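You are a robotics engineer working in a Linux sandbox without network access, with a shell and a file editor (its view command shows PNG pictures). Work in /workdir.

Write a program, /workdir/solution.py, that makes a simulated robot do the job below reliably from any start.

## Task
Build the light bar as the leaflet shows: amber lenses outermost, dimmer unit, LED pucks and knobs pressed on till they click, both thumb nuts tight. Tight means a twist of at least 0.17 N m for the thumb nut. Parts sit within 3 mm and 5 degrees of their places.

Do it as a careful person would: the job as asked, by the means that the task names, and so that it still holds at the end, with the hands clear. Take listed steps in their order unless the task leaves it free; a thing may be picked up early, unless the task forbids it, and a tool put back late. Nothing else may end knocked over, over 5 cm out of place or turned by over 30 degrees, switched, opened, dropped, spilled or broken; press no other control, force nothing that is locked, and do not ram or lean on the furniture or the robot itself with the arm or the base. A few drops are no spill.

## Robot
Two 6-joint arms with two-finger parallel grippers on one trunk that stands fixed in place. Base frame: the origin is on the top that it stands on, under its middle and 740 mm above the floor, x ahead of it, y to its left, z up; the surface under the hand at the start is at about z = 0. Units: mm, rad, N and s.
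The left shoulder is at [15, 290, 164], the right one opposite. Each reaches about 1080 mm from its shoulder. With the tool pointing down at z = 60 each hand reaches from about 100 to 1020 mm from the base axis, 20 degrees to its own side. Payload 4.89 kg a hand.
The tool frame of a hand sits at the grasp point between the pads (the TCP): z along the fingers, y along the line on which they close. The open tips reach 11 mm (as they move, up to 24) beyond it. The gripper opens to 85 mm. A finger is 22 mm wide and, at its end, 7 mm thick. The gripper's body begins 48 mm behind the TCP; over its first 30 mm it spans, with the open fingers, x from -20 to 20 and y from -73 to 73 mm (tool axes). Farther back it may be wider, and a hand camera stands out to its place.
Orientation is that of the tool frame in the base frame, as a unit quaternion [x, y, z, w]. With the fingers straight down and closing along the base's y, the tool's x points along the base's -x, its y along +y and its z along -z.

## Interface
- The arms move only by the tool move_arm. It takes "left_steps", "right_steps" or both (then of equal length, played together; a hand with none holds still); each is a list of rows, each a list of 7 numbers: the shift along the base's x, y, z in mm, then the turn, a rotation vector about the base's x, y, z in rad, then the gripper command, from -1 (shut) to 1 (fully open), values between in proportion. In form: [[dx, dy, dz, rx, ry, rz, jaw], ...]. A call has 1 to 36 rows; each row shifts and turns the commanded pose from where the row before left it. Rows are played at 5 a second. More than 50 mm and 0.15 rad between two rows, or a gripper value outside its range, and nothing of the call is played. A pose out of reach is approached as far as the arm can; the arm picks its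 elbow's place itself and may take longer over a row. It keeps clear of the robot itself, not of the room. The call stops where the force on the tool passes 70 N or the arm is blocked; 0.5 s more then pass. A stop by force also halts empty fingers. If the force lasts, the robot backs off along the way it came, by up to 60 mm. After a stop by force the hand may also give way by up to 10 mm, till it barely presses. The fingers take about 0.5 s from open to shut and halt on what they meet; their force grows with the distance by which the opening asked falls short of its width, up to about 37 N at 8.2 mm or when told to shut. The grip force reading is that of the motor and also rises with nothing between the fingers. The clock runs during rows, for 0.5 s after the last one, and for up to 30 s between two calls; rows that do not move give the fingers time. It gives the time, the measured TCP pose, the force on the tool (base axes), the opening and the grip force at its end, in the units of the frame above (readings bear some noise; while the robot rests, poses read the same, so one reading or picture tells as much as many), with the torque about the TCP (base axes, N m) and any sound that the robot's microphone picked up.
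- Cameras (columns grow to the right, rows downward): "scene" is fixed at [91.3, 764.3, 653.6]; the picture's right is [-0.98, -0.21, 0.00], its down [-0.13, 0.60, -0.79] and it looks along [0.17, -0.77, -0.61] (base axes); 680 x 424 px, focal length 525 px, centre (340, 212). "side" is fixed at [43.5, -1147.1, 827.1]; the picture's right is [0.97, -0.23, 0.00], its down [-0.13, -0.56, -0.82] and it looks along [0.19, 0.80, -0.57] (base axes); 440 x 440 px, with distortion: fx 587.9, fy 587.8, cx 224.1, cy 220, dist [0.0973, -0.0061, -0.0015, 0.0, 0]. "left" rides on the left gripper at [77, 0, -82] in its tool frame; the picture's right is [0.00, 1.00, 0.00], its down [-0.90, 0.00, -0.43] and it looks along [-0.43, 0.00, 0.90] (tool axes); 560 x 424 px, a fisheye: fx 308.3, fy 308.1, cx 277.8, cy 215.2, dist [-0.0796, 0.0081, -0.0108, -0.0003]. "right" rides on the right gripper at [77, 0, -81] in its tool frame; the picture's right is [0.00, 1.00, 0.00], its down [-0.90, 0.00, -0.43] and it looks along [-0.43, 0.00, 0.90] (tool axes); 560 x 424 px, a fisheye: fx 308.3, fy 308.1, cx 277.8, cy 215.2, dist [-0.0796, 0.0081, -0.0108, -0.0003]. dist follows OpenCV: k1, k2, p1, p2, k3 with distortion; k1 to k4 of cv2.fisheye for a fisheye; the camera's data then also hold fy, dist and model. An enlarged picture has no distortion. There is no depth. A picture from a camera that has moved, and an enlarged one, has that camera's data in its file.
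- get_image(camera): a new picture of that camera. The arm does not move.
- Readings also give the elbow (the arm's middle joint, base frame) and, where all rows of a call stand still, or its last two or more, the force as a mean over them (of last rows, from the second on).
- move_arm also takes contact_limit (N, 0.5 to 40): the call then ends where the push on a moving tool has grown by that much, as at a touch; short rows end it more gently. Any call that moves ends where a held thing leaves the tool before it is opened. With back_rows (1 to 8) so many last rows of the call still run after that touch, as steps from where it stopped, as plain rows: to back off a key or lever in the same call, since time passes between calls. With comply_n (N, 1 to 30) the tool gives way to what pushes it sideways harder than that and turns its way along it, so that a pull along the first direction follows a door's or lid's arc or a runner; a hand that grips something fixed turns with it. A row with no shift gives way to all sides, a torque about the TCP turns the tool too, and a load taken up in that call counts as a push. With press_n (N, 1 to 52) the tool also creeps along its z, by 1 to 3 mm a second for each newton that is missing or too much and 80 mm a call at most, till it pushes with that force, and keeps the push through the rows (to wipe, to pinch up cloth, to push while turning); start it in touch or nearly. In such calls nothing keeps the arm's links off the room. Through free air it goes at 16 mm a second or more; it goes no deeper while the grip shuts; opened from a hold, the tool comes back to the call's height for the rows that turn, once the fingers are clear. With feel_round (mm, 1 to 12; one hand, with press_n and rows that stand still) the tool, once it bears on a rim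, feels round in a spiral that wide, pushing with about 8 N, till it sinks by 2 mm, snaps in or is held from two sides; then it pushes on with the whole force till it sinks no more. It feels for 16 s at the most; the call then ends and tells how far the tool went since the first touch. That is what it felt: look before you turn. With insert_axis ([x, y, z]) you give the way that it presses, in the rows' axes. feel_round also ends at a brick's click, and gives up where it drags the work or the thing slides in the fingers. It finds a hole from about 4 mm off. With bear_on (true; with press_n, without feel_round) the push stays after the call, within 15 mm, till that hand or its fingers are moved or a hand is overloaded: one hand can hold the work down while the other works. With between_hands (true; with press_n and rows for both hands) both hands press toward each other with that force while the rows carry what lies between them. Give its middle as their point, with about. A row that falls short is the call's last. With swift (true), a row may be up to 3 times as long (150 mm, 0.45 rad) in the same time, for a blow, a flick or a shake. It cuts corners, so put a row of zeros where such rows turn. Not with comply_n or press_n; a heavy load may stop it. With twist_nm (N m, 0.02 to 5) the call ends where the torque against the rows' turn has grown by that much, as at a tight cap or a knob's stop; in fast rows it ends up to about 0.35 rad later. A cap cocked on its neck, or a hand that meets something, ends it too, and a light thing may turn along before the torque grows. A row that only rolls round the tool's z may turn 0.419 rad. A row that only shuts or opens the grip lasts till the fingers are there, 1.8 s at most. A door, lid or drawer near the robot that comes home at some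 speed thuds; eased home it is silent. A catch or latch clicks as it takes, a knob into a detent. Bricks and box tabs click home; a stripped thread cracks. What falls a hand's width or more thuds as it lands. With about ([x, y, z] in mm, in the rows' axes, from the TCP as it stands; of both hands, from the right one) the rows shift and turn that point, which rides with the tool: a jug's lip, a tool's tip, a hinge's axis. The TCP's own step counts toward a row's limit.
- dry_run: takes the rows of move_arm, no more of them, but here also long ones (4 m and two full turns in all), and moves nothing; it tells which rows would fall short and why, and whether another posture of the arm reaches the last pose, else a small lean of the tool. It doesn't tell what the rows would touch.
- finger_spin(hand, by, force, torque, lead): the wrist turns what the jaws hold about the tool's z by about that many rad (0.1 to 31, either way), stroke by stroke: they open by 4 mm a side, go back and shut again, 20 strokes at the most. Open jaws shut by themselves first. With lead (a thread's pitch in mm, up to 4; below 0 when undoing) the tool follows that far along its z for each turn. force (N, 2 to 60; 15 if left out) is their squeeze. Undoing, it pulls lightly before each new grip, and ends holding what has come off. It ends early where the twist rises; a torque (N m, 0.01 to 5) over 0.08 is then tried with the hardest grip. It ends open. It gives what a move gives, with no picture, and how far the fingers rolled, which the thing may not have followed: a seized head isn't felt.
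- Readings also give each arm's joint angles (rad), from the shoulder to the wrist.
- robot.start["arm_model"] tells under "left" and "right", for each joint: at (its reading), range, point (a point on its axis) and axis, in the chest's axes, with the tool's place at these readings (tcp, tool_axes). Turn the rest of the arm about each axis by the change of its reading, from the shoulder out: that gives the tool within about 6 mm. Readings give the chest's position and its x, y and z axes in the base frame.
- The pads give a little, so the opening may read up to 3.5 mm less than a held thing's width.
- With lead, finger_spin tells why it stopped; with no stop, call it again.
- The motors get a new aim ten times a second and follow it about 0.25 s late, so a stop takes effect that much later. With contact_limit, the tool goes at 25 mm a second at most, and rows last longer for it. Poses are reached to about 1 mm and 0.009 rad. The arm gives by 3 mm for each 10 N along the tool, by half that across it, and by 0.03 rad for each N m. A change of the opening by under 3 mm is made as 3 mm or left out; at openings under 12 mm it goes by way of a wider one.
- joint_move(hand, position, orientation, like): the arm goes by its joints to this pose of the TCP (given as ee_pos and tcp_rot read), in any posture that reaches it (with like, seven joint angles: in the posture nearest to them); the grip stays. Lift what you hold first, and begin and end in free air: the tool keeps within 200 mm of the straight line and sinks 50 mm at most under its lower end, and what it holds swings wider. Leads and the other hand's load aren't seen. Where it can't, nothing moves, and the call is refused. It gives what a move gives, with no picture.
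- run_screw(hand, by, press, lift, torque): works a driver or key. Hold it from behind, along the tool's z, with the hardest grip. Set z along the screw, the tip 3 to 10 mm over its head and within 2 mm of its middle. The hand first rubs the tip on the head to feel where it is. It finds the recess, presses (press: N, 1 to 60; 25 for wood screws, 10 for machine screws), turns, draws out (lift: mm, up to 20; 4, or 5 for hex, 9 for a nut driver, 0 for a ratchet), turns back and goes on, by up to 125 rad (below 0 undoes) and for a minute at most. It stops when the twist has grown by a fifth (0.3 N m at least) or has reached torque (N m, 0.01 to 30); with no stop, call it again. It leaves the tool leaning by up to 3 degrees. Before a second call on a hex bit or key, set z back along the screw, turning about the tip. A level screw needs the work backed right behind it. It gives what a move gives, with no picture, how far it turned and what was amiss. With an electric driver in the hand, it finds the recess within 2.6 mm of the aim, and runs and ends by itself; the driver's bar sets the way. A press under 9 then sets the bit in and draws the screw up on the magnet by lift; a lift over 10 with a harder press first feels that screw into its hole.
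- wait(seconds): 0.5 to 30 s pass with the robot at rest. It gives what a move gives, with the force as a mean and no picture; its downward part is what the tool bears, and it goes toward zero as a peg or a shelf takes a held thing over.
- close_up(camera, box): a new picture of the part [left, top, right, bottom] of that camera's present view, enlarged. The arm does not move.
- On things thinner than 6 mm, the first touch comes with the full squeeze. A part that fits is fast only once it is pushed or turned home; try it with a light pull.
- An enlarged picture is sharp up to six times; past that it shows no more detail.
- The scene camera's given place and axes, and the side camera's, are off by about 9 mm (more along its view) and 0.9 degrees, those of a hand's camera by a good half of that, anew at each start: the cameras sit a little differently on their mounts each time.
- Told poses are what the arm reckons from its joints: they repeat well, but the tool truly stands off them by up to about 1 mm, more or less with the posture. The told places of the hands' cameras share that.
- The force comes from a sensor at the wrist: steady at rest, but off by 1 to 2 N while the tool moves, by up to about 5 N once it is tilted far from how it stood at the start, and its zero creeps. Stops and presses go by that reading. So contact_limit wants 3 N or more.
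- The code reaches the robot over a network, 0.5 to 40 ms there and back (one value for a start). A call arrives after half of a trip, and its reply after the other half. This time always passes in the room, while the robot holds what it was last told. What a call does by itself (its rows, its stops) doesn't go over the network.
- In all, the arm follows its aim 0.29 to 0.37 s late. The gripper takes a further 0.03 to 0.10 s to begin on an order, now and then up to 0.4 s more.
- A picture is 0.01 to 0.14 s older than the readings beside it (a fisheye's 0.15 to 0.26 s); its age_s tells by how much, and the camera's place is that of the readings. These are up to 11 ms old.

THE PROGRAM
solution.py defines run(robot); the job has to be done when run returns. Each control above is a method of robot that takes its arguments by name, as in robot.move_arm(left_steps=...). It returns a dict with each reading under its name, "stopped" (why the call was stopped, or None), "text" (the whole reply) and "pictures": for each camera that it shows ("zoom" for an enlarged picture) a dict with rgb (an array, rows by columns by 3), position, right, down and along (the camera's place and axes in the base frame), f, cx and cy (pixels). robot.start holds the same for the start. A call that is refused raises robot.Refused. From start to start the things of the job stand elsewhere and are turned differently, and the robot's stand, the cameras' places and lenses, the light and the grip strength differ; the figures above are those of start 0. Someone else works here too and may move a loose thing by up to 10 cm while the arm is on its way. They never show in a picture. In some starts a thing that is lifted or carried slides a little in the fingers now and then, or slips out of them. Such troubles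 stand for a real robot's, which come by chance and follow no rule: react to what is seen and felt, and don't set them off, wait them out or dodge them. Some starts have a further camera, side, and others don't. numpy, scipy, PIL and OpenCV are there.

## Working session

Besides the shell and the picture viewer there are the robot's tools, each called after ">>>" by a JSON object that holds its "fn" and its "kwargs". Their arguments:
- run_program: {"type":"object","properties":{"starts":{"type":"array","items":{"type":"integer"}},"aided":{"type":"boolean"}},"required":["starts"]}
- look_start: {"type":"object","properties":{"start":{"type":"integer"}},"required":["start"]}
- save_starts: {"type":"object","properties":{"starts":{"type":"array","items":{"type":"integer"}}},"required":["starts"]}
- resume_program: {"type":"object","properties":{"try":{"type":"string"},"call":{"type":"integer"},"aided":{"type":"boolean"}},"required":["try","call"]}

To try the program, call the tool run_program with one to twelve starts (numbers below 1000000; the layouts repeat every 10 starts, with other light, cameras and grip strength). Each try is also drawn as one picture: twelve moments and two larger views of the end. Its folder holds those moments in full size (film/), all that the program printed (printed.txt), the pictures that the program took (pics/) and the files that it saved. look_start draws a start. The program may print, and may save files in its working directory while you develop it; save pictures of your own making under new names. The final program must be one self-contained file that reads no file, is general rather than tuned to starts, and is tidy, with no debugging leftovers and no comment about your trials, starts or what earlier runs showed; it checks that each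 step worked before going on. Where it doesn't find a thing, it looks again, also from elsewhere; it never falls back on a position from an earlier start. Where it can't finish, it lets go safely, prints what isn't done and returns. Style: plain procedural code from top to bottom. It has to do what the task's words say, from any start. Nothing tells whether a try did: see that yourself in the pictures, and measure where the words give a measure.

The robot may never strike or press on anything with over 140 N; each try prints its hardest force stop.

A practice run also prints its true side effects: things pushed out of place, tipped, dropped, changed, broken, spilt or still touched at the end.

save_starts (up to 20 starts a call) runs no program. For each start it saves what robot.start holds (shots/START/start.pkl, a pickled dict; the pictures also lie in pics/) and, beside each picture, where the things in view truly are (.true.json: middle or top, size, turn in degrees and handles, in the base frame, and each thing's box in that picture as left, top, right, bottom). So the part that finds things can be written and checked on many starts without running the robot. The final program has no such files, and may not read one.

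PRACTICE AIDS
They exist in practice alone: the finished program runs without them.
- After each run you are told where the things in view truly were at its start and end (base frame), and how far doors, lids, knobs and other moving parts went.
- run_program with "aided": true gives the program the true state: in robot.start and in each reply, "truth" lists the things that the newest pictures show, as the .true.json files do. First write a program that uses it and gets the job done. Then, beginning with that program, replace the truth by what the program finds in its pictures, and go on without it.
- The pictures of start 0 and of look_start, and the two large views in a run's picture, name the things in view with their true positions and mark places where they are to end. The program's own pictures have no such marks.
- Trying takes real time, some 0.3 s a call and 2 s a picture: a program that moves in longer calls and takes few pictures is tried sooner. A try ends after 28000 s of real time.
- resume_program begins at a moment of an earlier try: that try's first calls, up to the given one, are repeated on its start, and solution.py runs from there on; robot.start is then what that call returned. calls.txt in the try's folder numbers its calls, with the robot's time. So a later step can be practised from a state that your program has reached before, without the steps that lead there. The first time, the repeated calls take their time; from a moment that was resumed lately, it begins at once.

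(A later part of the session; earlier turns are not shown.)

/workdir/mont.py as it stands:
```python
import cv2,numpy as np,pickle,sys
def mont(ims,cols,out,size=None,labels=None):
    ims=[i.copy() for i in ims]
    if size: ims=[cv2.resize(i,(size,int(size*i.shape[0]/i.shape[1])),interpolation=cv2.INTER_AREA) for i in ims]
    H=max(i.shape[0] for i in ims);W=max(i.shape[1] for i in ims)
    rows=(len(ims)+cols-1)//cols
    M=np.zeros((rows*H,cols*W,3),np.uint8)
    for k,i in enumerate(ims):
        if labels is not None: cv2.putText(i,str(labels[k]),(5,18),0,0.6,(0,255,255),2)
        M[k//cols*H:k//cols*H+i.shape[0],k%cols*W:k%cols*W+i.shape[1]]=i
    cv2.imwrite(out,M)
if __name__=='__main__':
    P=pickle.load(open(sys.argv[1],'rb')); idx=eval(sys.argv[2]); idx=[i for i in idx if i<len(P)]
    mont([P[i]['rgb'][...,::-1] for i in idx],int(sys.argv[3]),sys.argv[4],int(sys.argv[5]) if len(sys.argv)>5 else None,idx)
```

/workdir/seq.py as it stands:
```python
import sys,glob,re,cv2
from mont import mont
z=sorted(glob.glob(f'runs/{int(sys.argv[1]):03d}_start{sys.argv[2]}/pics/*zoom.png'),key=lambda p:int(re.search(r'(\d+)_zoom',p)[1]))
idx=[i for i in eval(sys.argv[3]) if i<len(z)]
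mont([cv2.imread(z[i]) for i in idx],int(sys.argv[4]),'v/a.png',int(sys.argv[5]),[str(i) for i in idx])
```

>>> {"fn": "run_program", "kwargs": {"starts": [160,161,162,163,164,165,166,167,168,169]}}

```text
start 160: the program ran to its end; ended at 566 s after 231 calls; force stops 0; side effects: none; picture: runs/035_start160/film.png
truly, at the start (base frame, mm): heat sink middle [225.0, -32.0, 40.0], turned -97.0 degrees; reflector cup middle [286.0, 355.0, 21.0], turned -85.0 degrees; amber lens middle [225.0, -285.0, 13.0], turned -97.0 degrees; reflector cup middle [358.0, 363.0, 21.0], turned -85.0 degrees; opal lens middle [287.0, -368.0, 13.0], turned -97.0 degrees; reflector cup middle [362.0, 291.0, 21.0], turned -85.0 degrees; opal lens middle [214.0, -357.0, 13.0], turned -97.0 degrees; reflector cup middle [371.0, 218.0, 21.0], turned -85.0 degrees; amber lens middle [298.0, -293.0, 13.0], turned -97.0 degrees; light bar cover middle [354.0, -39.0, 23.0], turned -77.0 degrees; spacer sleeve middle [205.0, -432.0, 25.0], turned -97.0 degrees; spacer sleeve middle [264.0, -440.0, 25.0], turned -97.0 degrees; dimmer unit middle [211.0, 345.0, 32.0], turned -82.0 degrees; led puck middle [215.0, 267.0, 10.0], turned -85.0 degrees; led puck middle [224.0, 204.0, 10.0], turned -85.0 degrees; led puck middle [292.0, 207.0, 10.0], turned -85.0 degrees
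truly, at the end (base frame, mm): heat sink middle [225.0, -32.0, 40.0], turned -97.0 degrees; reflector cup middle [286.0, 355.0, 21.0], turned -85.0 degrees; amber lens middle [225.0, -285.0, 13.0], turned -97.0 degrees; reflector cup middle [358.0, 363.0, 21.0], turned -85.0 degrees; opal lens middle [287.0, -368.0, 13.0], turned -97.0 degrees; reflector cup middle [362.0, 291.0, 21.0], turned -85.0 degrees; opal lens middle [214.0, -357.0, 13.0], turned -97.0 degrees; reflector cup middle [371.0, 218.0, 21.0], turned -85.0 degrees; amber lens middle [298.0, -293.0, 13.0], turned -97.0 degrees; light bar cover middle [356.0, -38.0, 23.0], turned -77.0 degrees; spacer sleeve middle [205.0, -432.0, 25.0], turned -97.0 degrees; spacer sleeve middle [264.0, -440.0, 25.0], turned -97.0 degrees; dimmer unit middle [292.0, 22.0, 35.0], turned -82.0 degrees; led puck middle [215.0, 267.0, 10.0], turned -85.0 degrees; led puck middle [224.0, 204.0, 10.0], turned -85.0 degrees; led puck middle [292.0, 207.0, 10.0], turned -85.0 degrees
in build
    while job.steps and install(job, job.steps[0]):
                        ~~~~~~~^^^^^^^^^^^^^^^^^^^
  File "solution.py", line 1667, in g
    try: r = f(*a, **k)
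             ~^^^^^^^^^
  File "solution.py", line 1615, in install
    _X.t1 = _time.time(); return _install3(job, step)
                                 ~~~~~~~~~^^^^^^^^^^^
  File "solution.py", line 1497, in install
    hand = bring_to_seat(job, step)
  File "solution.py", line 1477, in bring_to_seat
    survey(job)
    ~~~~~~^^^^^
  File "solution.py", line 1667, in g
    try: r = f(*a, **k)
             ~^^^^^^^^^
  File "solution.py", line 973, in survey
    if not seek(job, kind, views):
           ~~~~^^^^^^^^^^^^^^^^^^
  File "solution.py", line 1667, in g
    try: r = f(*a, **k)
             ~^^^^^^^^^
  File "solution.py", line 942, in seek
    found = best_first(found + sightings(job, kind, place))
                               ~~~~~~~~~^^^^^^^^^^^^^^^^^^
  File "solution.py", line 1667, in g
    try: r = f(*a, **k)
             ~^^^^^^^^^
  File "solution.py", line 1714, in sightings
    _D.quiet = True; r = _sightings(*a); _D.quiet = False; return r
                         ~~~~~~~~~~^^^^
  File "solution.py", line 918, in sightings
    first = look_down_on(job, np.mean(points, axis=0), SHAPES[kind].radius + 55)
  File "solution.py", line 839, in look_down_on
    make_room(job, hand)
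    ~~~~~~~~~^^^^^^^^^^^
  File "solution.py", line 751, in make_room
    park(job, HANDS[hand == "left"])
    ~~~~^^^^^^^^^^^^^^^^^^^^^^^^^^^^
  File "solution.py", line 745, in park
    travel(job, hand, goal)
    ~~~~~~^^^^^^^^^^^^^^^^^
  File "solution.py", line 684, in travel
    return move(job, hand, arc_to(job, hand, goal)) and is_at(job, hand, goal, 5)
           ~~~~^^^^^^^^^^^^^^^^^^^^^^^^^^^^^^^^^^^^
  File "solution.py", line 1720, in move
    r = _move(job, hand, poses, step, **o)
  File "solution.py", line 637, in move
    done = play(job, hand, rows_through(job, hand, poses, step, 0.12), **options)
  File "solution.py", line 1608, in play
    return _play3(job, hand, rows, **o)
  File "solution.py", line 629, in play
    note(job, job.robot.move_arm(**{f"{hand}_steps": rows[first:first + 36]}, **options))
    ~~~~^^^^^^^^^^^^^^^^^^^^^^^^^^^^^^^^^^^^^^^^^^^^^^^^^^^^^^^^^^^^^^^^^^^^^^^^^^^^^^^^^
  File "solution.py", line 1618, in note
    raise RuntimeError("time cap at " + job.steps[0].kind)
RuntimeError: time cap at dimmer unit
END calls 231 dry 90 views 40 real 1955 bar 3

start 161: the program ran to its end; ended at 2264 s after 1540 calls; force stops 0; side effects: none; picture: runs/035_start161/film.png
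truly, at the start (base frame, mm): heat sink middle [197.0, 114.0, 40.0], turned -96.0 degrees; reflector cup middle [360.0, 510.0, 21.0], turned -89.0 degrees; amber lens middle [184.0, -138.0, 13.0], turned -101.0 degrees; reflector cup middle [432.0, 513.0, 21.0], turned -89.0 degrees; opal lens middle [241.0, -224.0, 13.0], turned -101.0 degrees; reflector cup middle [431.0, 441.0, 21.0], turned -89.0 degrees; opal lens middle [168.0, -208.0, 13.0], turned -101.0 degrees; reflector cup middle [435.0, 368.0, 21.0], turned -89.0 degrees; amber lens middle [256.0, -150.0, 13.0], turned -101.0 degrees; light bar cover middle [382.0, 133.0, 23.0], turned -95.0 degrees; spacer sleeve middle [154.0, -283.0, 25.0], turned -101.0 degrees; spacer sleeve middle [213.0, -294.0, 25.0], turned -101.0 degrees; dimmer unit middle [284.0, 504.0, 32.0], turned -86.0 degrees; led puck middle [283.0, 426.0, 10.0], turned -89.0 degrees; led puck middle [288.0, 362.0, 10.0], turned -89.0 degrees; led puck middle [356.0, 362.0, 10.0], turned -89.0 degrees
truly, at the end (base frame, mm): heat sink middle [196.0, 114.0, 40.0], turned -96.0 degrees; reflector cup middle [185.0, 10.0, 41.0], turned -168.0 degrees; amber lens middle [207.0, 217.0, 61.0], turned 170.0 degrees; reflector cup middle [207.0, 217.0, 41.0], turned -154.0 degrees; opal lens middle [191.0, 58.0, 61.0], turned -77.0 degrees; reflector cup middle [191.0, 58.0, 41.0], turned -156.0 degrees; opal lens middle [203.0, 169.0, 61.0], turned -58.0 degrees; reflector cup middle [202.0, 169.0, 41.0], turned -157.0 degrees; amber lens middle [186.0, 10.0, 61.0], turned -92.0 degrees; light bar cover middle [196.0, 114.0, 47.0], turned -96.0 degrees; spacer sleeve middle [210.0, 254.0, 45.0], turned -130.0 degrees; spacer sleeve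 middle [182.0, -26.0, 45.0], turned -70.0 degrees; dimmer unit middle [196.0, 114.0, 52.0], turned 85.0 degrees; led puck middle [190.0, 58.0, 30.0], turned -154.0 degrees; led puck middle [186.0, 10.0, 30.0], turned -101.0 degrees; led puck middle [206.0, 217.0, 30.0], turned -122.0 degrees
The dimmer unit slipped out of the fingers.
The LED puck slipped out of the fingers.
The reflector cup slipped out of the fingers.
The amber lens slipped out of the fingers.
The opal lens slipped out of the fingers.
The spacer sleeve slipped out of the fingers.
The cover slipped out of the fingers.
The knob slipped out of the fingers.
The light bar is built.
END calls 1540 dry 710 views 173 real 2885 bar 25

start 162: the program ran to its end; ended at 2735 s after 1423 calls; force stops 0; side effects: none; picture: runs/035_start162/film.png
truly, at the start (base frame, mm): heat sink middle [187.0, -82.0, 40.0], turned 88.0 degrees; reflector cup middle [261.0, 344.0, 21.0], turned -82.0 degrees; amber lens middle [292.0, -327.0, 13.0], turned -109.0 degrees; reflector cup middle [332.0, 357.0, 21.0], turned -82.0 degrees; opal lens middle [336.0, -421.0, 13.0], turned -109.0 degrees; reflector cup middle [341.0, 285.0, 21.0], turned -82.0 degrees; opal lens middle [266.0, -395.0, 13.0], turned -109.0 degrees; reflector cup middle [354.0, 214.0, 21.0], turned -82.0 degrees; amber lens middle [361.0, -349.0, 13.0], turned -109.0 degrees; light bar cover middle [356.0, -71.0, 23.0], turned 70.0 degrees; spacer sleeve middle [242.0, -467.0, 25.0], turned -109.0 degrees; spacer sleeve middle [299.0, -486.0, 25.0], turned -109.0 degrees; dimmer unit middle [187.0, 329.0, 32.0], turned -79.0 degrees; led puck middle [196.0, 252.0, 10.0], turned -82.0 degrees; led puck middle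 [209.0, 189.0, 10.0], turned -82.0 degrees; led puck middle [277.0, 197.0, 10.0], turned -82.0 degrees
truly, at the end (base frame, mm): heat sink middle [182.0, -83.0, 40.0], turned 86.0 degrees; reflector cup middle [175.0, -186.0, 41.0], turned -101.0 degrees; amber lens middle [175.0, -186.0, 61.0], turned -69.0 degrees; reflector cup middle [189.0, 21.0, 41.0], turned -122.0 degrees; opal lens middle [290.0, 181.0, 41.0], turned -45.0 degrees; reflector cup middle [186.0, -27.0, 41.0], turned -130.0 degrees; opal lens middle [186.0, -27.0, 61.0], turned -37.0 degrees; reflector cup middle [290.0, 181.0, 21.0], turned -122.0 degrees; amber lens middle [189.0, 22.0, 61.0], turned -102.0 degrees; light bar cover middle [356.0, -71.0, 23.0], turned 70.0 degrees; spacer sleeve middle [324.0, -84.0, 67.0], turned -56.0 degrees; spacer sleeve middle [299.0, -486.0, 25.0], turned -109.0 degrees; dimmer unit middle [182.0, -83.0, 52.0], turned -94.0 degrees; led puck middle [189.0, 21.0, 30.0], turned -115.0 degrees; led puck middle [186.0, -27.0, 30.0], turned -103.0 degrees; led puck middle [179.0, -138.0, 30.0], turned -115.0 degrees
The reflector cup slipped out of the fingers.
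The amber lens slipped out of the fingers.
The opal lens slipped out of the fingers.
The spacer sleeve slipped out of the fingers.
Traceback (most recent call last):
  File "solution.py", line 1730, in run
    try: _run(_Proxy(robot))
         ~~~~^^^^^^^^^^^^^^^
  File "solution.py", line 1569, in run
    build(job)
    ~~~~~^^^^^
  File "solution.py", line 1562, in build
    while job.steps and install(job, job.steps[0]):
                        ~~~~~~~^^^^^^^^^^^^^^^^^^^
  File "solution.py", line 1667, in g
    try: r = f(*a, **k)
             ~^^^^^^^^^
  File "solution.py", line 1615, in install
    _X.t1 = _time.time(); return _install3(job, step)
                                 ~~~~~~~~~^^^^^^^^^^^
  File "solution.py", line 1497, in install
    hand = bring_to_seat(job, step)
  File "solution.py", line 1479, in bring_to_seat
    pick(job, part, step)
    ~~~~^^^^^^^^^^^^^^^^^
  File "solution.py", line 1667, in g
    try: r = f(*a, **k)
             ~^^^^^^^^^
  File "solution.py", line 1201, in pick
    move(job, hand, [raised(grasp.tool, clear)], 5, contact_limit=6)
    ~~~~^^^^^^^^^^^^^^^^^^^^^^^^^^^^^^^^^^^^^^^^^^^^^^^^^^^^^^^^^^^^
  File "solution.py", line 1720, in move
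    r = _move(job, hand, poses, step, **o)
  File "solution.py", line 637, in move
    done = play(job, hand, rows_through(job, hand, poses, step, 0.12), **options)
  File "solution.py", line 1608, in play
    return _play3(job, hand, rows, **o)
  File "solution.py", line 629, in play
    note(job, job.robot.move_arm(**{f"{hand}_steps": rows[first:first + 36]}, **options))
    ~~~~^^^^^^^^^^^^^^^^^^^^^^^^^^^^^^^^^^^^^^^^^^^^^^^^^^^^^^^^^^^^^^^^^^^^^^^^^^^^^^^^^
  File "solution.py", line 1618, in note
    raise RuntimeError("time cap at " + job.steps[0].kind)
RuntimeError: time cap at spacer sleeve
END calls 1423 dry 550 views 204 real 3661 bar 18

start 163: the program ran to its end; ended at 1065 s after 509 calls; force stops 0; side effects: none; picture: runs/035_start163/film.png
truly, at the start (base frame, mm): heat sink middle [251.0, -71.0, 40.0], turned -96.0 degrees; reflector cup middle [266.0, 348.0, 21.0], turned -93.0 degrees; amber lens middle [219.0, -342.0, 13.0], turned -97.0 degrees; reflector cup middle [338.0, 347.0, 21.0], turned -93.0 degrees; opal lens middle [281.0, -424.0, 13.0], turned -97.0 degrees; reflector cup middle [332.0, 275.0, 21.0], turned -93.0 degrees; opal lens middle [208.0, -413.0, 13.0], turned -97.0 degrees; reflector cup middle [332.0, 202.0, 21.0], turned -93.0 degrees; amber lens middle [291.0, -349.0, 13.0], turned -97.0 degrees; light bar cover middle [387.0, -102.0, 23.0], turned -96.0 degrees; spacer sleeve middle [199.0, -489.0, 25.0], turned -97.0 degrees; spacer sleeve middle [258.0, -496.0, 25.0], turned -97.0 degrees; dimmer unit middle [190.0, 348.0, 32.0], turned -90.0 degrees; led puck middle [184.0, 270.0, 10.0], turned -93.0 degrees; led puck middle [185.0, 206.0, 10.0], turned -93.0 degrees; led puck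 middle [253.0, 201.0, 10.0], turned -93.0 degrees
truly, at the end (base frame, mm): heat sink middle [251.0, -72.0, 40.0], turned -96.0 degrees; reflector cup middle [266.0, 348.0, 21.0], turned -93.0 degrees; amber lens middle [219.0, -342.0, 13.0], turned -97.0 degrees; reflector cup middle [338.0, 347.0, 21.0], turned -93.0 degrees; opal lens middle [281.0, -424.0, 13.0], turned -97.0 degrees; reflector cup middle [332.0, 275.0, 21.0], turned -93.0 degrees; opal lens middle [208.0, -413.0, 13.0], turned -97.0 degrees; reflector cup middle [332.0, 202.0, 21.0], turned -93.0 degrees; amber lens middle [291.0, -349.0, 13.0], turned -97.0 degrees; light bar cover middle [387.0, -102.0, 23.0], turned -96.0 degrees; spacer sleeve middle [199.0, -489.0, 25.0], turned -97.0 degrees; spacer sleeve middle [258.0, -496.0, 25.0], turned -97.0 degrees; dimmer unit middle [251.0, -72.0, 52.0], turned -96.0 degrees; led puck middle [262.0, 32.0, 30.0], turned -114.0 degrees; led puck middle [237.0, -78.0, 75.0], turned -119.0 degrees; led puck middle [257.0, -16.0, 30.0], turned -128.0 degrees
e 1730, in run
    try: _run(_Proxy(robot))
         ~~~~^^^^^^^^^^^^^^^
  File "solution.py", line 1569, in run
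    build(job)
    ~~~~~^^^^^
  File "solution.py", line 1562, in build
    while job.steps and install(job, job.steps[0]):
                        ~~~~~~~^^^^^^^^^^^^^^^^^^^
  File "solution.py", line 1667, in g
    try: r = f(*a, **k)
             ~^^^^^^^^^
  File "solution.py", line 1615, in install
    _X.t1 = _time.time(); return _install3(job, step)
                                 ~~~~~~~~~^^^^^^^^^^^
  File "solution.py", line 1497, in install
    hand = bring_to_seat(job, step)
  File "solution.py", line 1477, in bring_to_seat
    survey(job)
    ~~~~~~^^^^^
  File "solution.py", line 1667, in g
    try: r = f(*a, **k)
             ~^^^^^^^^^
  File "solution.py", line 973, in survey
    if not seek(job, kind, views):
           ~~~~^^^^^^^^^^^^^^^^^^
  File "solution.py", line 1667, in g
    try: r = f(*a, **k)
             ~^^^^^^^^^
  File "solution.py", line 942, in seek
    found = best_first(found + sightings(job, kind, place))
                               ~~~~~~~~~^^^^^^^^^^^^^^^^^^
  File "solution.py", line 1667, in g
    try: r = f(*a, **k)
             ~^^^^^^^^^
  File "solution.py", line 1714, in sightings
    _D.quiet = True; r = _sightings(*a); _D.quiet = False; return r
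                         ~~~~~~~~~~^^^^
  File "solution.py", line 918, in sightings
    first = look_down_on(job, np.mean(points, axis=0), SHAPES[kind].radius + 55)
  File "solution.py", line 842, in look_down_on
    if best and travel(job, hand, best.tool):
                ~~~~~~^^^^^^^^^^^^^^^^^^^^^^
  File "solution.py", line 684, in travel
    return move(job, hand, arc_to(job, hand, goal)) and is_at(job, hand, goal, 5)
           ~~~~^^^^^^^^^^^^^^^^^^^^^^^^^^^^^^^^^^^^
  File "solution.py", line 1720, in move
    r = _move(job, hand, poses, step, **o)
  File "solution.py", line 637, in move
    done = play(job, hand, rows_through(job, hand, poses, step, 0.12), **options)
  File "solution.py", line 1608, in play
    return _play3(job, hand, rows, **o)
  File "solution.py", line 629, in play
    note(job, job.robot.move_arm(**{f"{hand}_steps": rows[first:first + 36]}, **options))
    ~~~~^^^^^^^^^^^^^^^^^^^^^^^^^^^^^^^^^^^^^^^^^^^^^^^^^^^^^^^^^^^^^^^^^^^^^^^^^^^^^^^^^
  File "solution.py", line 1618, in note
    raise RuntimeError("time cap at " + job.steps[0].kind)
RuntimeError: time cap at LED puck
END calls 509 dry 177 views 82 real 2185 bar 9

start 164: the program ran to its end; ended at 1778 s after 975 calls; force stops 0; side effects: none; picture: runs/035_start164/film.png
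truly, at the start (base frame, mm): heat sink middle [229.0, 11.0, 40.0], turned -89.0 degrees; reflector cup middle [278.0, 410.0, 21.0], turned -90.0 degrees; amber lens middle [223.0, -301.0, 13.0], turned -64.0 degrees; reflector cup middle [350.0, 412.0, 21.0], turned -90.0 degrees; opal lens middle [321.0, -335.0, 13.0], turned -64.0 degrees; reflector cup middle [347.0, 340.0, 21.0], turned -90.0 degrees; opal lens middle [253.0, -366.0, 13.0], turned -64.0 degrees; reflector cup middle [350.0, 267.0, 21.0], turned -90.0 degrees; amber lens middle [288.0, -266.0, 13.0], turned -64.0 degrees; light bar cover middle [356.0, 5.0, 23.0], turned -86.0 degrees; spacer sleeve middle [287.0, -434.0, 25.0], turned -64.0 degrees; spacer sleeve middle [341.0, -408.0, 25.0], turned -64.0 degrees; dimmer unit middle [202.0, 407.0, 32.0], turned -87.0 degrees; led puck middle [199.0, 329.0, 10.0], turned -90.0 degrees; led puck middle [203.0, 265.0, 10.0], turned -90.0 degrees; led puck middle [271.0, 262.0, 10.0], turned -90.0 degrees
truly, at the end (base frame, mm): heat sink middle [229.0, 10.0, 40.0], turned -89.0 degrees; reflector cup middle [231.0, -94.0, 41.0], turned -164.0 degrees; amber lens middle [230.0, -94.0, 61.0], turned -48.0 degrees; reflector cup middle [230.0, -45.0, 41.0], turned -164.0 degrees; opal lens middle [230.0, -45.0, 61.0], turned -18.0 degrees; reflector cup middle [228.0, 67.0, 41.0], turned -122.0 degrees; opal lens middle [228.0, 67.0, 61.0], turned 63.0 degrees; reflector cup middle [228.0, 115.0, 41.0], turned -119.0 degrees; amber lens middle [227.0, 115.0, 61.0], turned -18.0 degrees; light bar cover middle [229.0, 11.0, 47.0], turned -89.0 degrees; spacer sleeve middle [227.0, 151.0, 45.0], turned 13.0 degrees; spacer sleeve middle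 [231.0, -130.0, 45.0], turned 27.0 degrees; dimmer unit middle [229.0, 10.0, 52.0], turned -89.0 degrees; led puck middle [227.0, 114.0, 30.0], turned -119.0 degrees; led puck middle [229.0, -46.0, 30.0], turned -135.0 degrees; led puck middle [230.0, -94.0, 30.0], turned -134.0 degrees
The LED puck slipped out of the fingers.
The opal lens slipped out of the fingers.
The spacer sleeve slipped out of the fingers.
The cover slipped out of the fingers.
The thumb nut slipped out of the fingers.
The knob slipped out of the fingers.
The light bar is built.
END calls 975 dry 312 views 137 real 2419 bar 25

start 165: the program ran to its end; ended at 1821 s after 1087 calls; force stops 0; side effects: none; picture: runs/035_start165/film.png
truly, at the start (base frame, mm): heat sink middle [272.0, 18.0, 40.0], turned -90.0 degrees; reflector cup middle [345.0, 435.0, 21.0], turned -100.0 degrees; amber lens middle [195.0, -278.0, 13.0], turned -87.0 degrees; reflector cup middle [416.0, 424.0, 21.0], turned -100.0 degrees; opal lens middle [271.0, -348.0, 13.0], turned -87.0 degrees; reflector cup middle [401.0, 354.0, 21.0], turned -100.0 degrees; opal lens middle [197.0, -350.0, 13.0], turned -87.0 degrees; reflector cup middle [391.0, 281.0, 21.0], turned -100.0 degrees; amber lens middle [268.0, -272.0, 13.0], turned -87.0 degrees; light bar cover middle [412.0, 6.0, 23.0], turned -113.0 degrees; spacer sleeve middle [201.0, -426.0, 25.0], turned -87.0 degrees; spacer sleeve middle [261.0, -423.0, 25.0], turned -87.0 degrees; dimmer unit middle [269.0, 444.0, 32.0], turned -97.0 degrees; led puck middle [253.0, 368.0, 10.0], turned -100.0 degrees; led puck middle [246.0, 304.0, 10.0], turned -100.0 degrees; led puck middle [313.0, 290.0, 10.0], turned -100.0 degrees
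truly, at the end (base frame, mm): heat sink middle [271.0, 18.0, 40.0], turned -90.0 degrees; reflector cup middle [271.0, -86.0, 41.0], turned -155.0 degrees; amber lens middle [272.0, -87.0, 61.0], turned -71.0 degrees; reflector cup middle [271.0, 122.0, 41.0], turned -160.0 degrees; opal lens middle [272.0, -39.0, 61.0], turned -43.0 degrees; reflector cup middle [271.0, 73.0, 41.0], turned -146.0 degrees; opal lens middle [271.0, 73.0, 61.0], turned -57.0 degrees; reflector cup middle [272.0, -39.0, 41.0], turned 149.0 degrees; amber lens middle [271.0, 122.0, 61.0], turned -34.0 degrees; light bar cover middle [271.0, 18.0, 47.0], turned -90.0 degrees; spacer sleeve middle [271.0, 159.0, 45.0], turned -14.0 degrees; spacer sleeve middle [271.0, -124.0, 45.0], turned -39.0 degrees; dimmer unit middle [271.0, 18.0, 52.0], turned -90.0 degrees; led puck middle [270.0, 74.0, 30.0], turned -160.0 degrees; led puck middle [271.0, -38.0, 30.0], turned -130.0 degrees; led puck middle [271.0, -86.0, 30.0], turned -131.0 degrees
The reflector cup slipped out of the fingers.
The amber lens slipped out of the fingers.
The spacer sleeve slipped out of the fingers.
The knob slipped out of the fingers.
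The light bar is built.
END calls 1087 dry 452 views 125 real 2589 bar 25

start 166: the program ran to its end; ended at 615 s after 218 calls; force stops 0; side effects: none; picture: runs/035_start166/film.png
truly, at the start (base frame, mm): heat sink middle [235.0, -92.0, 40.0], turned -88.0 degrees; reflector cup middle [240.0, 300.0, 21.0], turned -89.0 degrees; amber lens middle [254.0, -344.0, 13.0], turned -84.0 degrees; reflector cup middle [312.0, 303.0, 21.0], turned -89.0 degrees; opal lens middle [333.0, -411.0, 13.0], turned -84.0 degrees; reflector cup middle [311.0, 231.0, 21.0], turned -89.0 degrees; opal lens middle [259.0, -416.0, 13.0], turned -84.0 degrees; reflector cup middle [315.0, 158.0, 21.0], turned -89.0 degrees; amber lens middle [327.0, -335.0, 13.0], turned -84.0 degrees; light bar cover middle [392.0, -77.0, 23.0], turned -81.0 degrees; spacer sleeve middle [266.0, -492.0, 25.0], turned -84.0 degrees; spacer sleeve middle [326.0, -486.0, 25.0], turned -84.0 degrees; dimmer unit middle [164.0, 296.0, 32.0], turned -86.0 degrees; led puck middle [163.0, 218.0, 10.0], turned -89.0 degrees; led puck middle [168.0, 154.0, 10.0], turned -89.0 degrees; led puck middle [236.0, 152.0, 10.0], turned -89.0 degrees
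truly, at the end (base frame, mm): heat sink middle [235.0, -92.0, 40.0], turned -88.0 degrees; reflector cup middle [240.0, 300.0, 21.0], turned -89.0 degrees; amber lens middle [254.0, -344.0, 13.0], turned -84.0 degrees; reflector cup middle [312.0, 303.0, 21.0], turned -89.0 degrees; opal lens middle [333.0, -411.0, 13.0], turned -84.0 degrees; reflector cup middle [311.0, 231.0, 21.0], turned -89.0 degrees; opal lens middle [259.0, -416.0, 13.0], turned -84.0 degrees; reflector cup middle [315.0, 158.0, 21.0], turned -89.0 degrees; amber lens middle [327.0, -335.0, 13.0], turned -84.0 degrees; light bar cover middle [392.0, -77.0, 23.0], turned -81.0 degrees; spacer sleeve middle [266.0, -492.0, 25.0], turned -84.0 degrees; spacer sleeve middle [326.0, -486.0, 25.0], turned -84.0 degrees; dimmer unit middle [182.0, 138.0, 30.0], turned -79.0 degrees; led puck middle [163.0, 218.0, 10.0], turned -89.0 degrees; led puck middle [157.0, 151.0, 10.0], turned -86.0 degrees; led puck middle [236.0, 152.0, 10.0], turned -89.0 degrees
ob, job.steps[0]):
                        ~~~~~~~^^^^^^^^^^^^^^^^^^^
  File "solution.py", line 1667, in g
    try: r = f(*a, **k)
             ~^^^^^^^^^
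  File "solution.py", line 1615, in install
    _X.t1 = _time.time(); return _install3(job, step)
                                 ~~~~~~~~~^^^^^^^^^^^
  File "solution.py", line 1497, in install
    hand = bring_to_seat(job, step)
  File "solution.py", line 1477, in bring_to_seat
    survey(job)
    ~~~~~~^^^^^
  File "solution.py", line 1667, in g
    try: r = f(*a, **k)
             ~^^^^^^^^^
  File "solution.py", line 973, in survey
    if not seek(job, kind, views):
           ~~~~^^^^^^^^^^^^^^^^^^
  File "solution.py", line 1667, in g
    try: r = f(*a, **k)
             ~^^^^^^^^^
  File "solution.py", line 942, in seek
    found = best_first(found + sightings(job, kind, place))
                               ~~~~~~~~~^^^^^^^^^^^^^^^^^^
  File "solution.py", line 1667, in g
    try: r = f(*a, **k)
             ~^^^^^^^^^
  File "solution.py", line 1714, in sightings
    _D.quiet = True; r = _sightings(*a); _D.quiet = False; return r
                         ~~~~~~~~~~^^^^
  File "solution.py", line 918, in sightings
    first = look_down_on(job, np.mean(points, axis=0), SHAPES[kind].radius + 55)
  File "solution.py", line 839, in look_down_on
    make_room(job, hand)
    ~~~~~~~~~^^^^^^^^^^^
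  File "solution.py", line 751, in make_room
    park(job, HANDS[hand == "left"])
    ~~~~^^^^^^^^^^^^^^^^^^^^^^^^^^^^
  File "solution.py", line 744, in park
    rise(job, hand)
    ~~~~^^^^^^^^^^^
  File "solution.py", line 734, in rise
    move(job, hand, [raised(tool, by) for by in (2, 6, 14, max(CARRY_HEIGHT - lowest, 14))], 20)
    ~~~~^^^^^^^^^^^^^^^^^^^^^^^^^^^^^^^^^^^^^^^^^^^^^^^^^^^^^^^^^^^^^^^^^^^^^^^^^^^^^^^^^^^^^^^^
  File "solution.py", line 1720, in move
    r = _move(job, hand, poses, step, **o)
  File "solution.py", line 637, in move
    done = play(job, hand, rows_through(job, hand, poses, step, 0.12), **options)
  File "solution.py", line 1608, in play
    return _play3(job, hand, rows, **o)
  File "solution.py", line 629, in play
    note(job, job.robot.move_arm(**{f"{hand}_steps": rows[first:first + 36]}, **options))
    ~~~~^^^^^^^^^^^^^^^^^^^^^^^^^^^^^^^^^^^^^^^^^^^^^^^^^^^^^^^^^^^^^^^^^^^^^^^^^^^^^^^^^
  File "solution.py", line 1618, in note
    raise RuntimeError("time cap at " + job.steps[0].kind)
RuntimeError: time cap at dimmer unit
END calls 218 dry 62 views 44 real 1953 bar 3

start 167: the program ran to its end; ended at 3221 s after 1372 calls; force stops 0; side effects: none; picture: runs/035_start167/film.png
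truly, at the start (base frame, mm): heat sink middle [255.0, 12.0, 40.0], turned -89.0 degrees; reflector cup middle [277.0, 445.0, 21.0], turned -66.0 degrees; amber lens middle [259.0, -229.0, 13.0], turned -101.0 degrees; reflector cup middle [342.0, 477.0, 21.0], turned -66.0 degrees; opal lens middle [315.0, -316.0, 13.0], turned -101.0 degrees; reflector cup middle [369.0, 410.0, 21.0], turned -66.0 degrees; opal lens middle [243.0, -300.0, 13.0], turned -101.0 degrees; reflector cup middle [402.0, 345.0, 21.0], turned -66.0 degrees; amber lens middle [331.0, -242.0, 13.0], turned -101.0 degrees; light bar cover middle [429.0, 10.0, 23.0], turned 100.0 degrees; spacer sleeve middle [227.0, -374.0, 25.0], turned -101.0 degrees; spacer sleeve middle [286.0, -386.0, 25.0], turned -101.0 degrees; dimmer unit middle [209.0, 411.0, 32.0], turned -63.0 degrees; led puck middle [239.0, 339.0, 10.0], turned -66.0 degrees; led puck middle [269.0, 282.0, 10.0], turned -66.0 degrees; led puck middle [332.0, 308.0, 10.0], turned -66.0 degrees
truly, at the end (base frame, mm): heat sink middle [255.0, 12.0, 40.0], turned -88.0 degrees; reflector cup middle [258.0, -92.0, 41.0], turned -139.0 degrees; amber lens middle [253.0, 116.0, 61.0], turned -36.0 degrees; reflector cup middle [254.0, 68.0, 41.0], turned -139.0 degrees; opal lens middle [256.0, -43.0, 61.0], turned -54.0 degrees; reflector cup middle [253.0, 116.0, 41.0], turned -124.0 degrees; opal lens middle [253.0, 68.0, 61.0], turned -70.0 degrees; reflector cup middle [257.0, -43.0, 41.0], turned -130.0 degrees; amber lens middle [258.0, -91.0, 61.0], turned -60.0 degrees; light bar cover middle [255.0, 12.0, 47.0], turned 91.0 degrees; spacer sleeve middle [251.0, 154.0, 45.0], turned -36.0 degrees; spacer sleeve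 middle [259.0, -129.0, 45.0], turned -39.0 degrees; dimmer unit middle [255.0, 12.0, 52.0], turned -89.0 degrees; led puck middle [253.0, 68.0, 30.0], turned -108.0 degrees; led puck middle [258.0, -92.0, 30.0], turned -95.0 degrees; led puck middle [256.0, -44.0, 30.0], turned -122.0 degrees
 build
    while job.steps and install(job, job.steps[0]):
                        ~~~~~~~^^^^^^^^^^^^^^^^^^^
  File "solution.py", line 1667, in g
    try: r = f(*a, **k)
             ~^^^^^^^^^
  File "solution.py", line 1615, in install
    _X.t1 = _time.time(); return _install3(job, step)
                                 ~~~~~~~~~^^^^^^^^^^^
  File "solution.py", line 1497, in install
    hand = bring_to_seat(job, step)
  File "solution.py", line 1477, in bring_to_seat
    survey(job)
    ~~~~~~^^^^^
  File "solution.py", line 1667, in g
    try: r = f(*a, **k)
             ~^^^^^^^^^
  File "solution.py", line 973, in survey
    if not seek(job, kind, views):
           ~~~~^^^^^^^^^^^^^^^^^^
  File "solution.py", line 1667, in g
    try: r = f(*a, **k)
             ~^^^^^^^^^
  File "solution.py", line 942, in seek
    found = best_first(found + sightings(job, kind, place))
                               ~~~~~~~~~^^^^^^^^^^^^^^^^^^
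  File "solution.py", line 1667, in g
    try: r = f(*a, **k)
             ~^^^^^^^^^
  File "solution.py", line 1714, in sightings
    _D.quiet = True; r = _sightings(*a); _D.quiet = False; return r
                         ~~~~~~~~~~^^^^
  File "solution.py", line 918, in sightings
    first = look_down_on(job, np.mean(points, axis=0), SHAPES[kind].radius + 55)
  File "solution.py", line 839, in look_down_on
    make_room(job, hand)
    ~~~~~~~~~^^^^^^^^^^^
  File "solution.py", line 751, in make_room
    park(job, HANDS[hand == "left"])
    ~~~~^^^^^^^^^^^^^^^^^^^^^^^^^^^^
  File "solution.py", line 745, in park
    travel(job, hand, goal)
    ~~~~~~^^^^^^^^^^^^^^^^^
  File "solution.py", line 684, in travel
    return move(job, hand, arc_to(job, hand, goal)) and is_at(job, hand, goal, 5)
           ~~~~^^^^^^^^^^^^^^^^^^^^^^^^^^^^^^^^^^^^
  File "solution.py", line 1720, in move
    r = _move(job, hand, poses, step, **o)
  File "solution.py", line 637, in move
    done = play(job, hand, rows_through(job, hand, poses, step, 0.12), **options)
  File "solution.py", line 1608, in play
    return _play3(job, hand, rows, **o)
  File "solution.py", line 629, in play
    note(job, job.robot.move_arm(**{f"{hand}_steps": rows[first:first + 36]}, **options))
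    ~~~~^^^^^^^^^^^^^^^^^^^^^^^^^^^^^^^^^^^^^^^^^^^^^^^^^^^^^^^^^^^^^^^^^^^^^^^^^^^^^^^^^
  File "solution.py", line 1618, in note
    raise RuntimeError("time cap at " + job.steps[0].kind)
RuntimeError: time cap at thumb nut
END calls 1372 dry 380 views 242 real 3737 bar 22

start 168: the program ran to its end; ended at 1834 s after 823 calls; force stops 0; side effects: none; picture: runs/035_start168/film.png
truly, at the start (base frame, mm): heat sink middle [181.0, -70.0, 40.0], turned 117.0 degrees; reflector cup middle [330.0, 360.0, 21.0], turned -102.0 degrees; amber lens middle [253.0, -302.0, 13.0], turned -92.0 degrees; reflector cup middle [401.0, 347.0, 21.0], turned -102.0 degrees; opal lens middle [323.0, -378.0, 13.0], turned -92.0 degrees; reflector cup middle [384.0, 277.0, 21.0], turned -102.0 degrees; opal lens middle [249.0, -374.0, 13.0], turned -92.0 degrees; reflector cup middle [371.0, 205.0, 21.0], turned -102.0 degrees; amber lens middle [326.0, -302.0, 13.0], turned -92.0 degrees; light bar cover middle [392.0, -32.0, 23.0], turned -93.0 degrees; spacer sleeve middle [246.0, -450.0, 25.0], turned -92.0 degrees; spacer sleeve middle [306.0, -452.0, 25.0], turned -92.0 degrees; dimmer unit middle [255.0, 372.0, 32.0], turned -99.0 degrees; led puck middle [236.0, 296.0, 10.0], turned -102.0 degrees; led puck middle [227.0, 233.0, 10.0], turned -102.0 degrees; led puck middle [293.0, 217.0, 10.0], turned -102.0 degrees
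truly, at the end (base frame, mm): heat sink middle [198.0, -58.0, 40.0], turned 96.0 degrees; reflector cup middle [191.0, -3.0, 41.0], turned -156.0 degrees; amber lens middle [187.0, 46.0, 61.0], turned -56.0 degrees; reflector cup middle [204.0, -114.0, 41.0], turned -162.0 degrees; opal lens middle [204.0, -113.0, 61.0], turned -43.0 degrees; reflector cup middle [187.0, 46.0, 41.0], turned -141.0 degrees; opal lens middle [191.0, -3.0, 61.0], turned -41.0 degrees; reflector cup middle [209.0, -161.0, 41.0], turned -141.0 degrees; amber lens middle [209.0, -161.0, 61.0], turned -82.0 degrees; light bar cover middle [197.0, -58.0, 47.0], turned -84.0 degrees; spacer sleeve middle [183.0, 82.0, 45.0], turned 4.0 degrees; spacer sleeve middle [212.0, -198.0, 45.0], turned 102.0 degrees; dimmer unit middle [198.0, -58.0, 52.0], turned 96.0 degrees; led puck middle [187.0, 45.0, 30.0], turned -140.0 degrees; led puck middle [203.0, -114.0, 30.0], turned -96.0 degrees; led puck middle [192.0, -3.0, 30.0], turned -125.0 degrees
The dimmer unit slipped out of the fingers.
The reflector cup slipped out of the fingers.
The amber lens slipped out of the fingers.
The spacer sleeve slipped out of the fingers.
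The light bar is built.
END calls 823 dry 166 views 133 real 2461 bar 25

start 169: the program ran to its end; ended at 1680 s after 937 calls; force stops 0; side effects: none; picture: runs/035_start169/film.png
truly, at the start (base frame, mm): heat sink middle [227.0, 21.0, 40.0], turned -95.0 degrees; reflector cup middle [280.0, 434.0, 21.0], turned -87.0 degrees; amber lens middle [236.0, -255.0, 13.0], turned -105.0 degrees; reflector cup middle [352.0, 440.0, 21.0], turned -87.0 degrees; opal lens middle [287.0, -345.0, 13.0], turned -105.0 degrees; reflector cup middle [354.0, 368.0, 21.0], turned -87.0 degrees; opal lens middle [216.0, -324.0, 13.0], turned -105.0 degrees; reflector cup middle [361.0, 295.0, 21.0], turned -87.0 degrees; amber lens middle [307.0, -272.0, 13.0], turned -105.0 degrees; light bar cover middle [364.0, 49.0, 23.0], turned -100.0 degrees; spacer sleeve middle [197.0, -398.0, 25.0], turned -105.0 degrees; spacer sleeve middle [255.0, -413.0, 25.0], turned -105.0 degrees; dimmer unit middle [205.0, 425.0, 32.0], turned -84.0 degrees; led puck middle [207.0, 347.0, 10.0], turned -87.0 degrees; led puck middle [215.0, 284.0, 10.0], turned -87.0 degrees; led puck middle [283.0, 285.0, 10.0], turned -87.0 degrees
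truly, at the end (base frame, mm): heat sink middle [223.0, 19.0, 40.0], turned -97.0 degrees; reflector cup middle [216.0, -36.0, 41.0], turned -153.0 degrees; amber lens middle [211.0, -84.0, 61.0], turned -89.0 degrees; reflector cup middle [234.0, 123.0, 41.0], turned -154.0 degrees; opal lens middle [229.0, 75.0, 61.0], turned -51.0 degrees; reflector cup middle [211.0, -84.0, 41.0], turned -138.0 degrees; opal lens middle [216.0, -36.0, 61.0], turned -66.0 degrees; reflector cup middle [229.0, 75.0, 41.0], turned -139.0 degrees; amber lens middle [234.0, 123.0, 61.0], turned -66.0 degrees; light bar cover middle [223.0, 18.0, 47.0], turned -97.0 degrees; dimmer unit middle [223.0, 19.0, 52.0], turned -96.0 degrees; led puck middle [234.0, 123.0, 30.0], turned -123.0 degrees; led puck middle [211.0, -84.0, 30.0], turned -138.0 degrees; led puck middle [216.0, -36.0, 30.0], turned -138.0 degrees; led puck middle [229.0, 75.0, 30.0], turned -151.0 degrees; thumb nut middle [206.0, -121.0, 76.0], turned 130.0 degrees
The LED puck slipped out of the fingers.
The reflector cup slipped out of the fingers.
The amber lens slipped out of the fingers.
The spacer sleeve slipped out of the fingers.
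The light bar is built.
END calls 937 dry 342 views 120 real 2409 bar 25
```

```bash
cd /workdir; grep -c DROP runs/035_*/log.txt | tr '\n' ' '; echo; python3 summ.py 35 x 162 | cut -c1-900
```

```text
runs/035_start160/log.txt:1 runs/035_start161/log.txt:9 runs/035_start162/log.txt:5 runs/035_start163/log.txt:1 runs/035_start164/log.txt:8 runs/035_start165/log.txt:8 runs/035_start166/log.txt:1 runs/035_start167/log.txt:6 runs/035_start168/log.txt:8 runs/035_start169/log.txt:8 
== runs/035_start162 ['The reflector cup slipped out of the fingers.', 'The amber lens slipped out of the fingers.', 'The opal lens slipped out of the fingers.', 'The spacer sleeve slipped out of the fingers.', 'Traceback (most recent call last):', 'END calls 1423 dry 550 views 204 real 3661 bar 18']
  LED puck@56.0          #163 L0 bar0.93 held[v25 0.99 x0.1 z0.0 r0.2] DROP[190,-26,53] h=4.9 bar0.92 insp[v26 0.98 -0.2 -0.2 -0.6] ~snap
  LED puck@-104.0        #223 L22 GONE PICKFAIL SURVEY L22 bar0.88 held[v38 0.98 x-0.0 z-0.1 r0.1] h=4.4 bar0.86 insp[v39 1.00 0.5 -0.1 -1.7] ~snap
  reflector cup@104.0    #352 L0 DROP[315,151,124] ref[0.29 -0.7 -0.5] h=-7.2 LOWERFAIL bar0.64 insp[v42 0.24 -2.8 1.2 -6.7]BAD bar0.72 insp[v44 0.27 -0.8 0.5 1.5]BAD bar0.73 insp[v46 0.26 0.7 0.3 -4.6]BAD bar0.62 insp[v48 0.22 2.6 1.8 -7.9]BAD SURVEY SEEK True reflector cup[325, 194, 24, -138, 90] L-30 seen(t90) p1.0 h=-7.3 LOWERFAIL held[v58 0.97 x0.1 z0.8 r-0.0] SETDOWN[425, -119, 0, 104, 0] R0 RETRY(h=-6.1) bar0.99 held[v61 0.88 x0.6 z0.1 r-0.0] h=2.8 bar0.89 insp[v62 0.91 -0.0 -0.1 -0.0]
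  amber lens@104.0       #627 R0 ~thud DROP[236,8,123] amb[0.20 0.2 -0.5] h=-6.9 LOWERFAIL bar0.80 insp[v77 0.79 3.2 -0.4 0.9]BAD bar0.76 insp[v79 0.78 -2.9 -1.1 1.9]BAD SURVEY R0 RETRY(h=-5.8) bar0.86 ref[0.94 0.0 -0.1] held[v86 0.82 x-0.4 z0.5 r0.1] h=2.8 bar0.82 insp[v87 0.91 0.5 -0.2 -0.5]
  opal lens@56.0         #724 R7 bar0.92 ref[0.90 -0.1 0.1] held[v94 0.91 x0.4 z0.3 r-0.0] DROP[190,-24,93] h=13.6 LOWERFAIL {#756 stopped in row 4 (right hand): the held thing left the tool; the commanded pose is now the} bar0.81 insp[v96 0.85 -0.7 0.3 -0.8] INSEAT bar0.80 insp[v98 0.90 -0.4 0.3 -1.3]
  spacer sleeve@141.0    #790 R15 DROP[303,-36,145] spa[0.20 -0.3 -1.0] h=-6.7 LOWERFAIL bar0.65 insp[v105 0.35 -2.3 -0.4 -0.1]BAD bar0.67 insp[v107 0.30 2.3 -1.6 -4.1]BAD SURVEY SEEK True spacer sleeve[157, -118, 29, -1, 98] R0/6,0 seen(t101) p1.2 h=-5.9 LOWERFAIL held[v130 0.38 x1.6 z-3.8 r-0.6]! SETDOWN[268, 195, 11, -0, 90] L53 GONE PICKFAIL bar0.64 insp[v133 0.30 0.3 1.9 4.7]BAD bar0.48NONE FINDBAR insp[v135 0.48 -0.9 -0.7 0.5]BAD SURVEY SEEK True spacer sleeve[188, 75, 30, -93, 75] L0 GONE PICKFAIL bar0.66 insp[v173 0.35 -1.1 -1.0 -1.3]BAD bar0.48NONE FINDBAR insp[v175 0.48 -1.4 -0.5 0.5]BAD SURVEY SEEK True spacer sleeve[159, 1, 30, -3, 97] R22/3,0
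```

```bash
cd /workdir && cat show.py | head -20; python3 seq.py 35 162 "list(range(96,106))+list(range(106,136))" 10 180
```

```text
import sys,pickle,glob,cv2,numpy as np
from mont import mont
import os
d=glob.glob(f"runs/{int(sys.argv[1].split(":")[0]):03d}_start"+(sys.argv[1].split(":")+["*"])[1])[0]
V,F=pickle.load(open(d+'/views.pkl','rb'))
idx=[i for i in eval(sys.argv[2]) if i<len(V)]; cols=int(sys.argv[3]) if len(sys.argv)>3 else 4; size=int(sys.argv[4]) if len(sys.argv)>4 else 480
ims=[]
for i in idx:
    im=cv2.imdecode(V[i]['png'],1)
    if len(sys.argv)<=5:
      for vid,g,sup,n,a,b in F:
        if vid==i and (sup>0.6 or V[i]['by']!='overview'):
            for p,q in zip(a,b):
                ok=np.hypot(*(p-q))<2.5
                cv2.circle(im,tuple(int(round(x*16)) for x in p),22,(0,255,0) if ok else (0,0,255),-1,cv2.LINE_AA,4)
    ims.append(im)
mont(ims,cols,'v/a.png',size,[f"{i} {V[i]['by']}" for i in idx])
```

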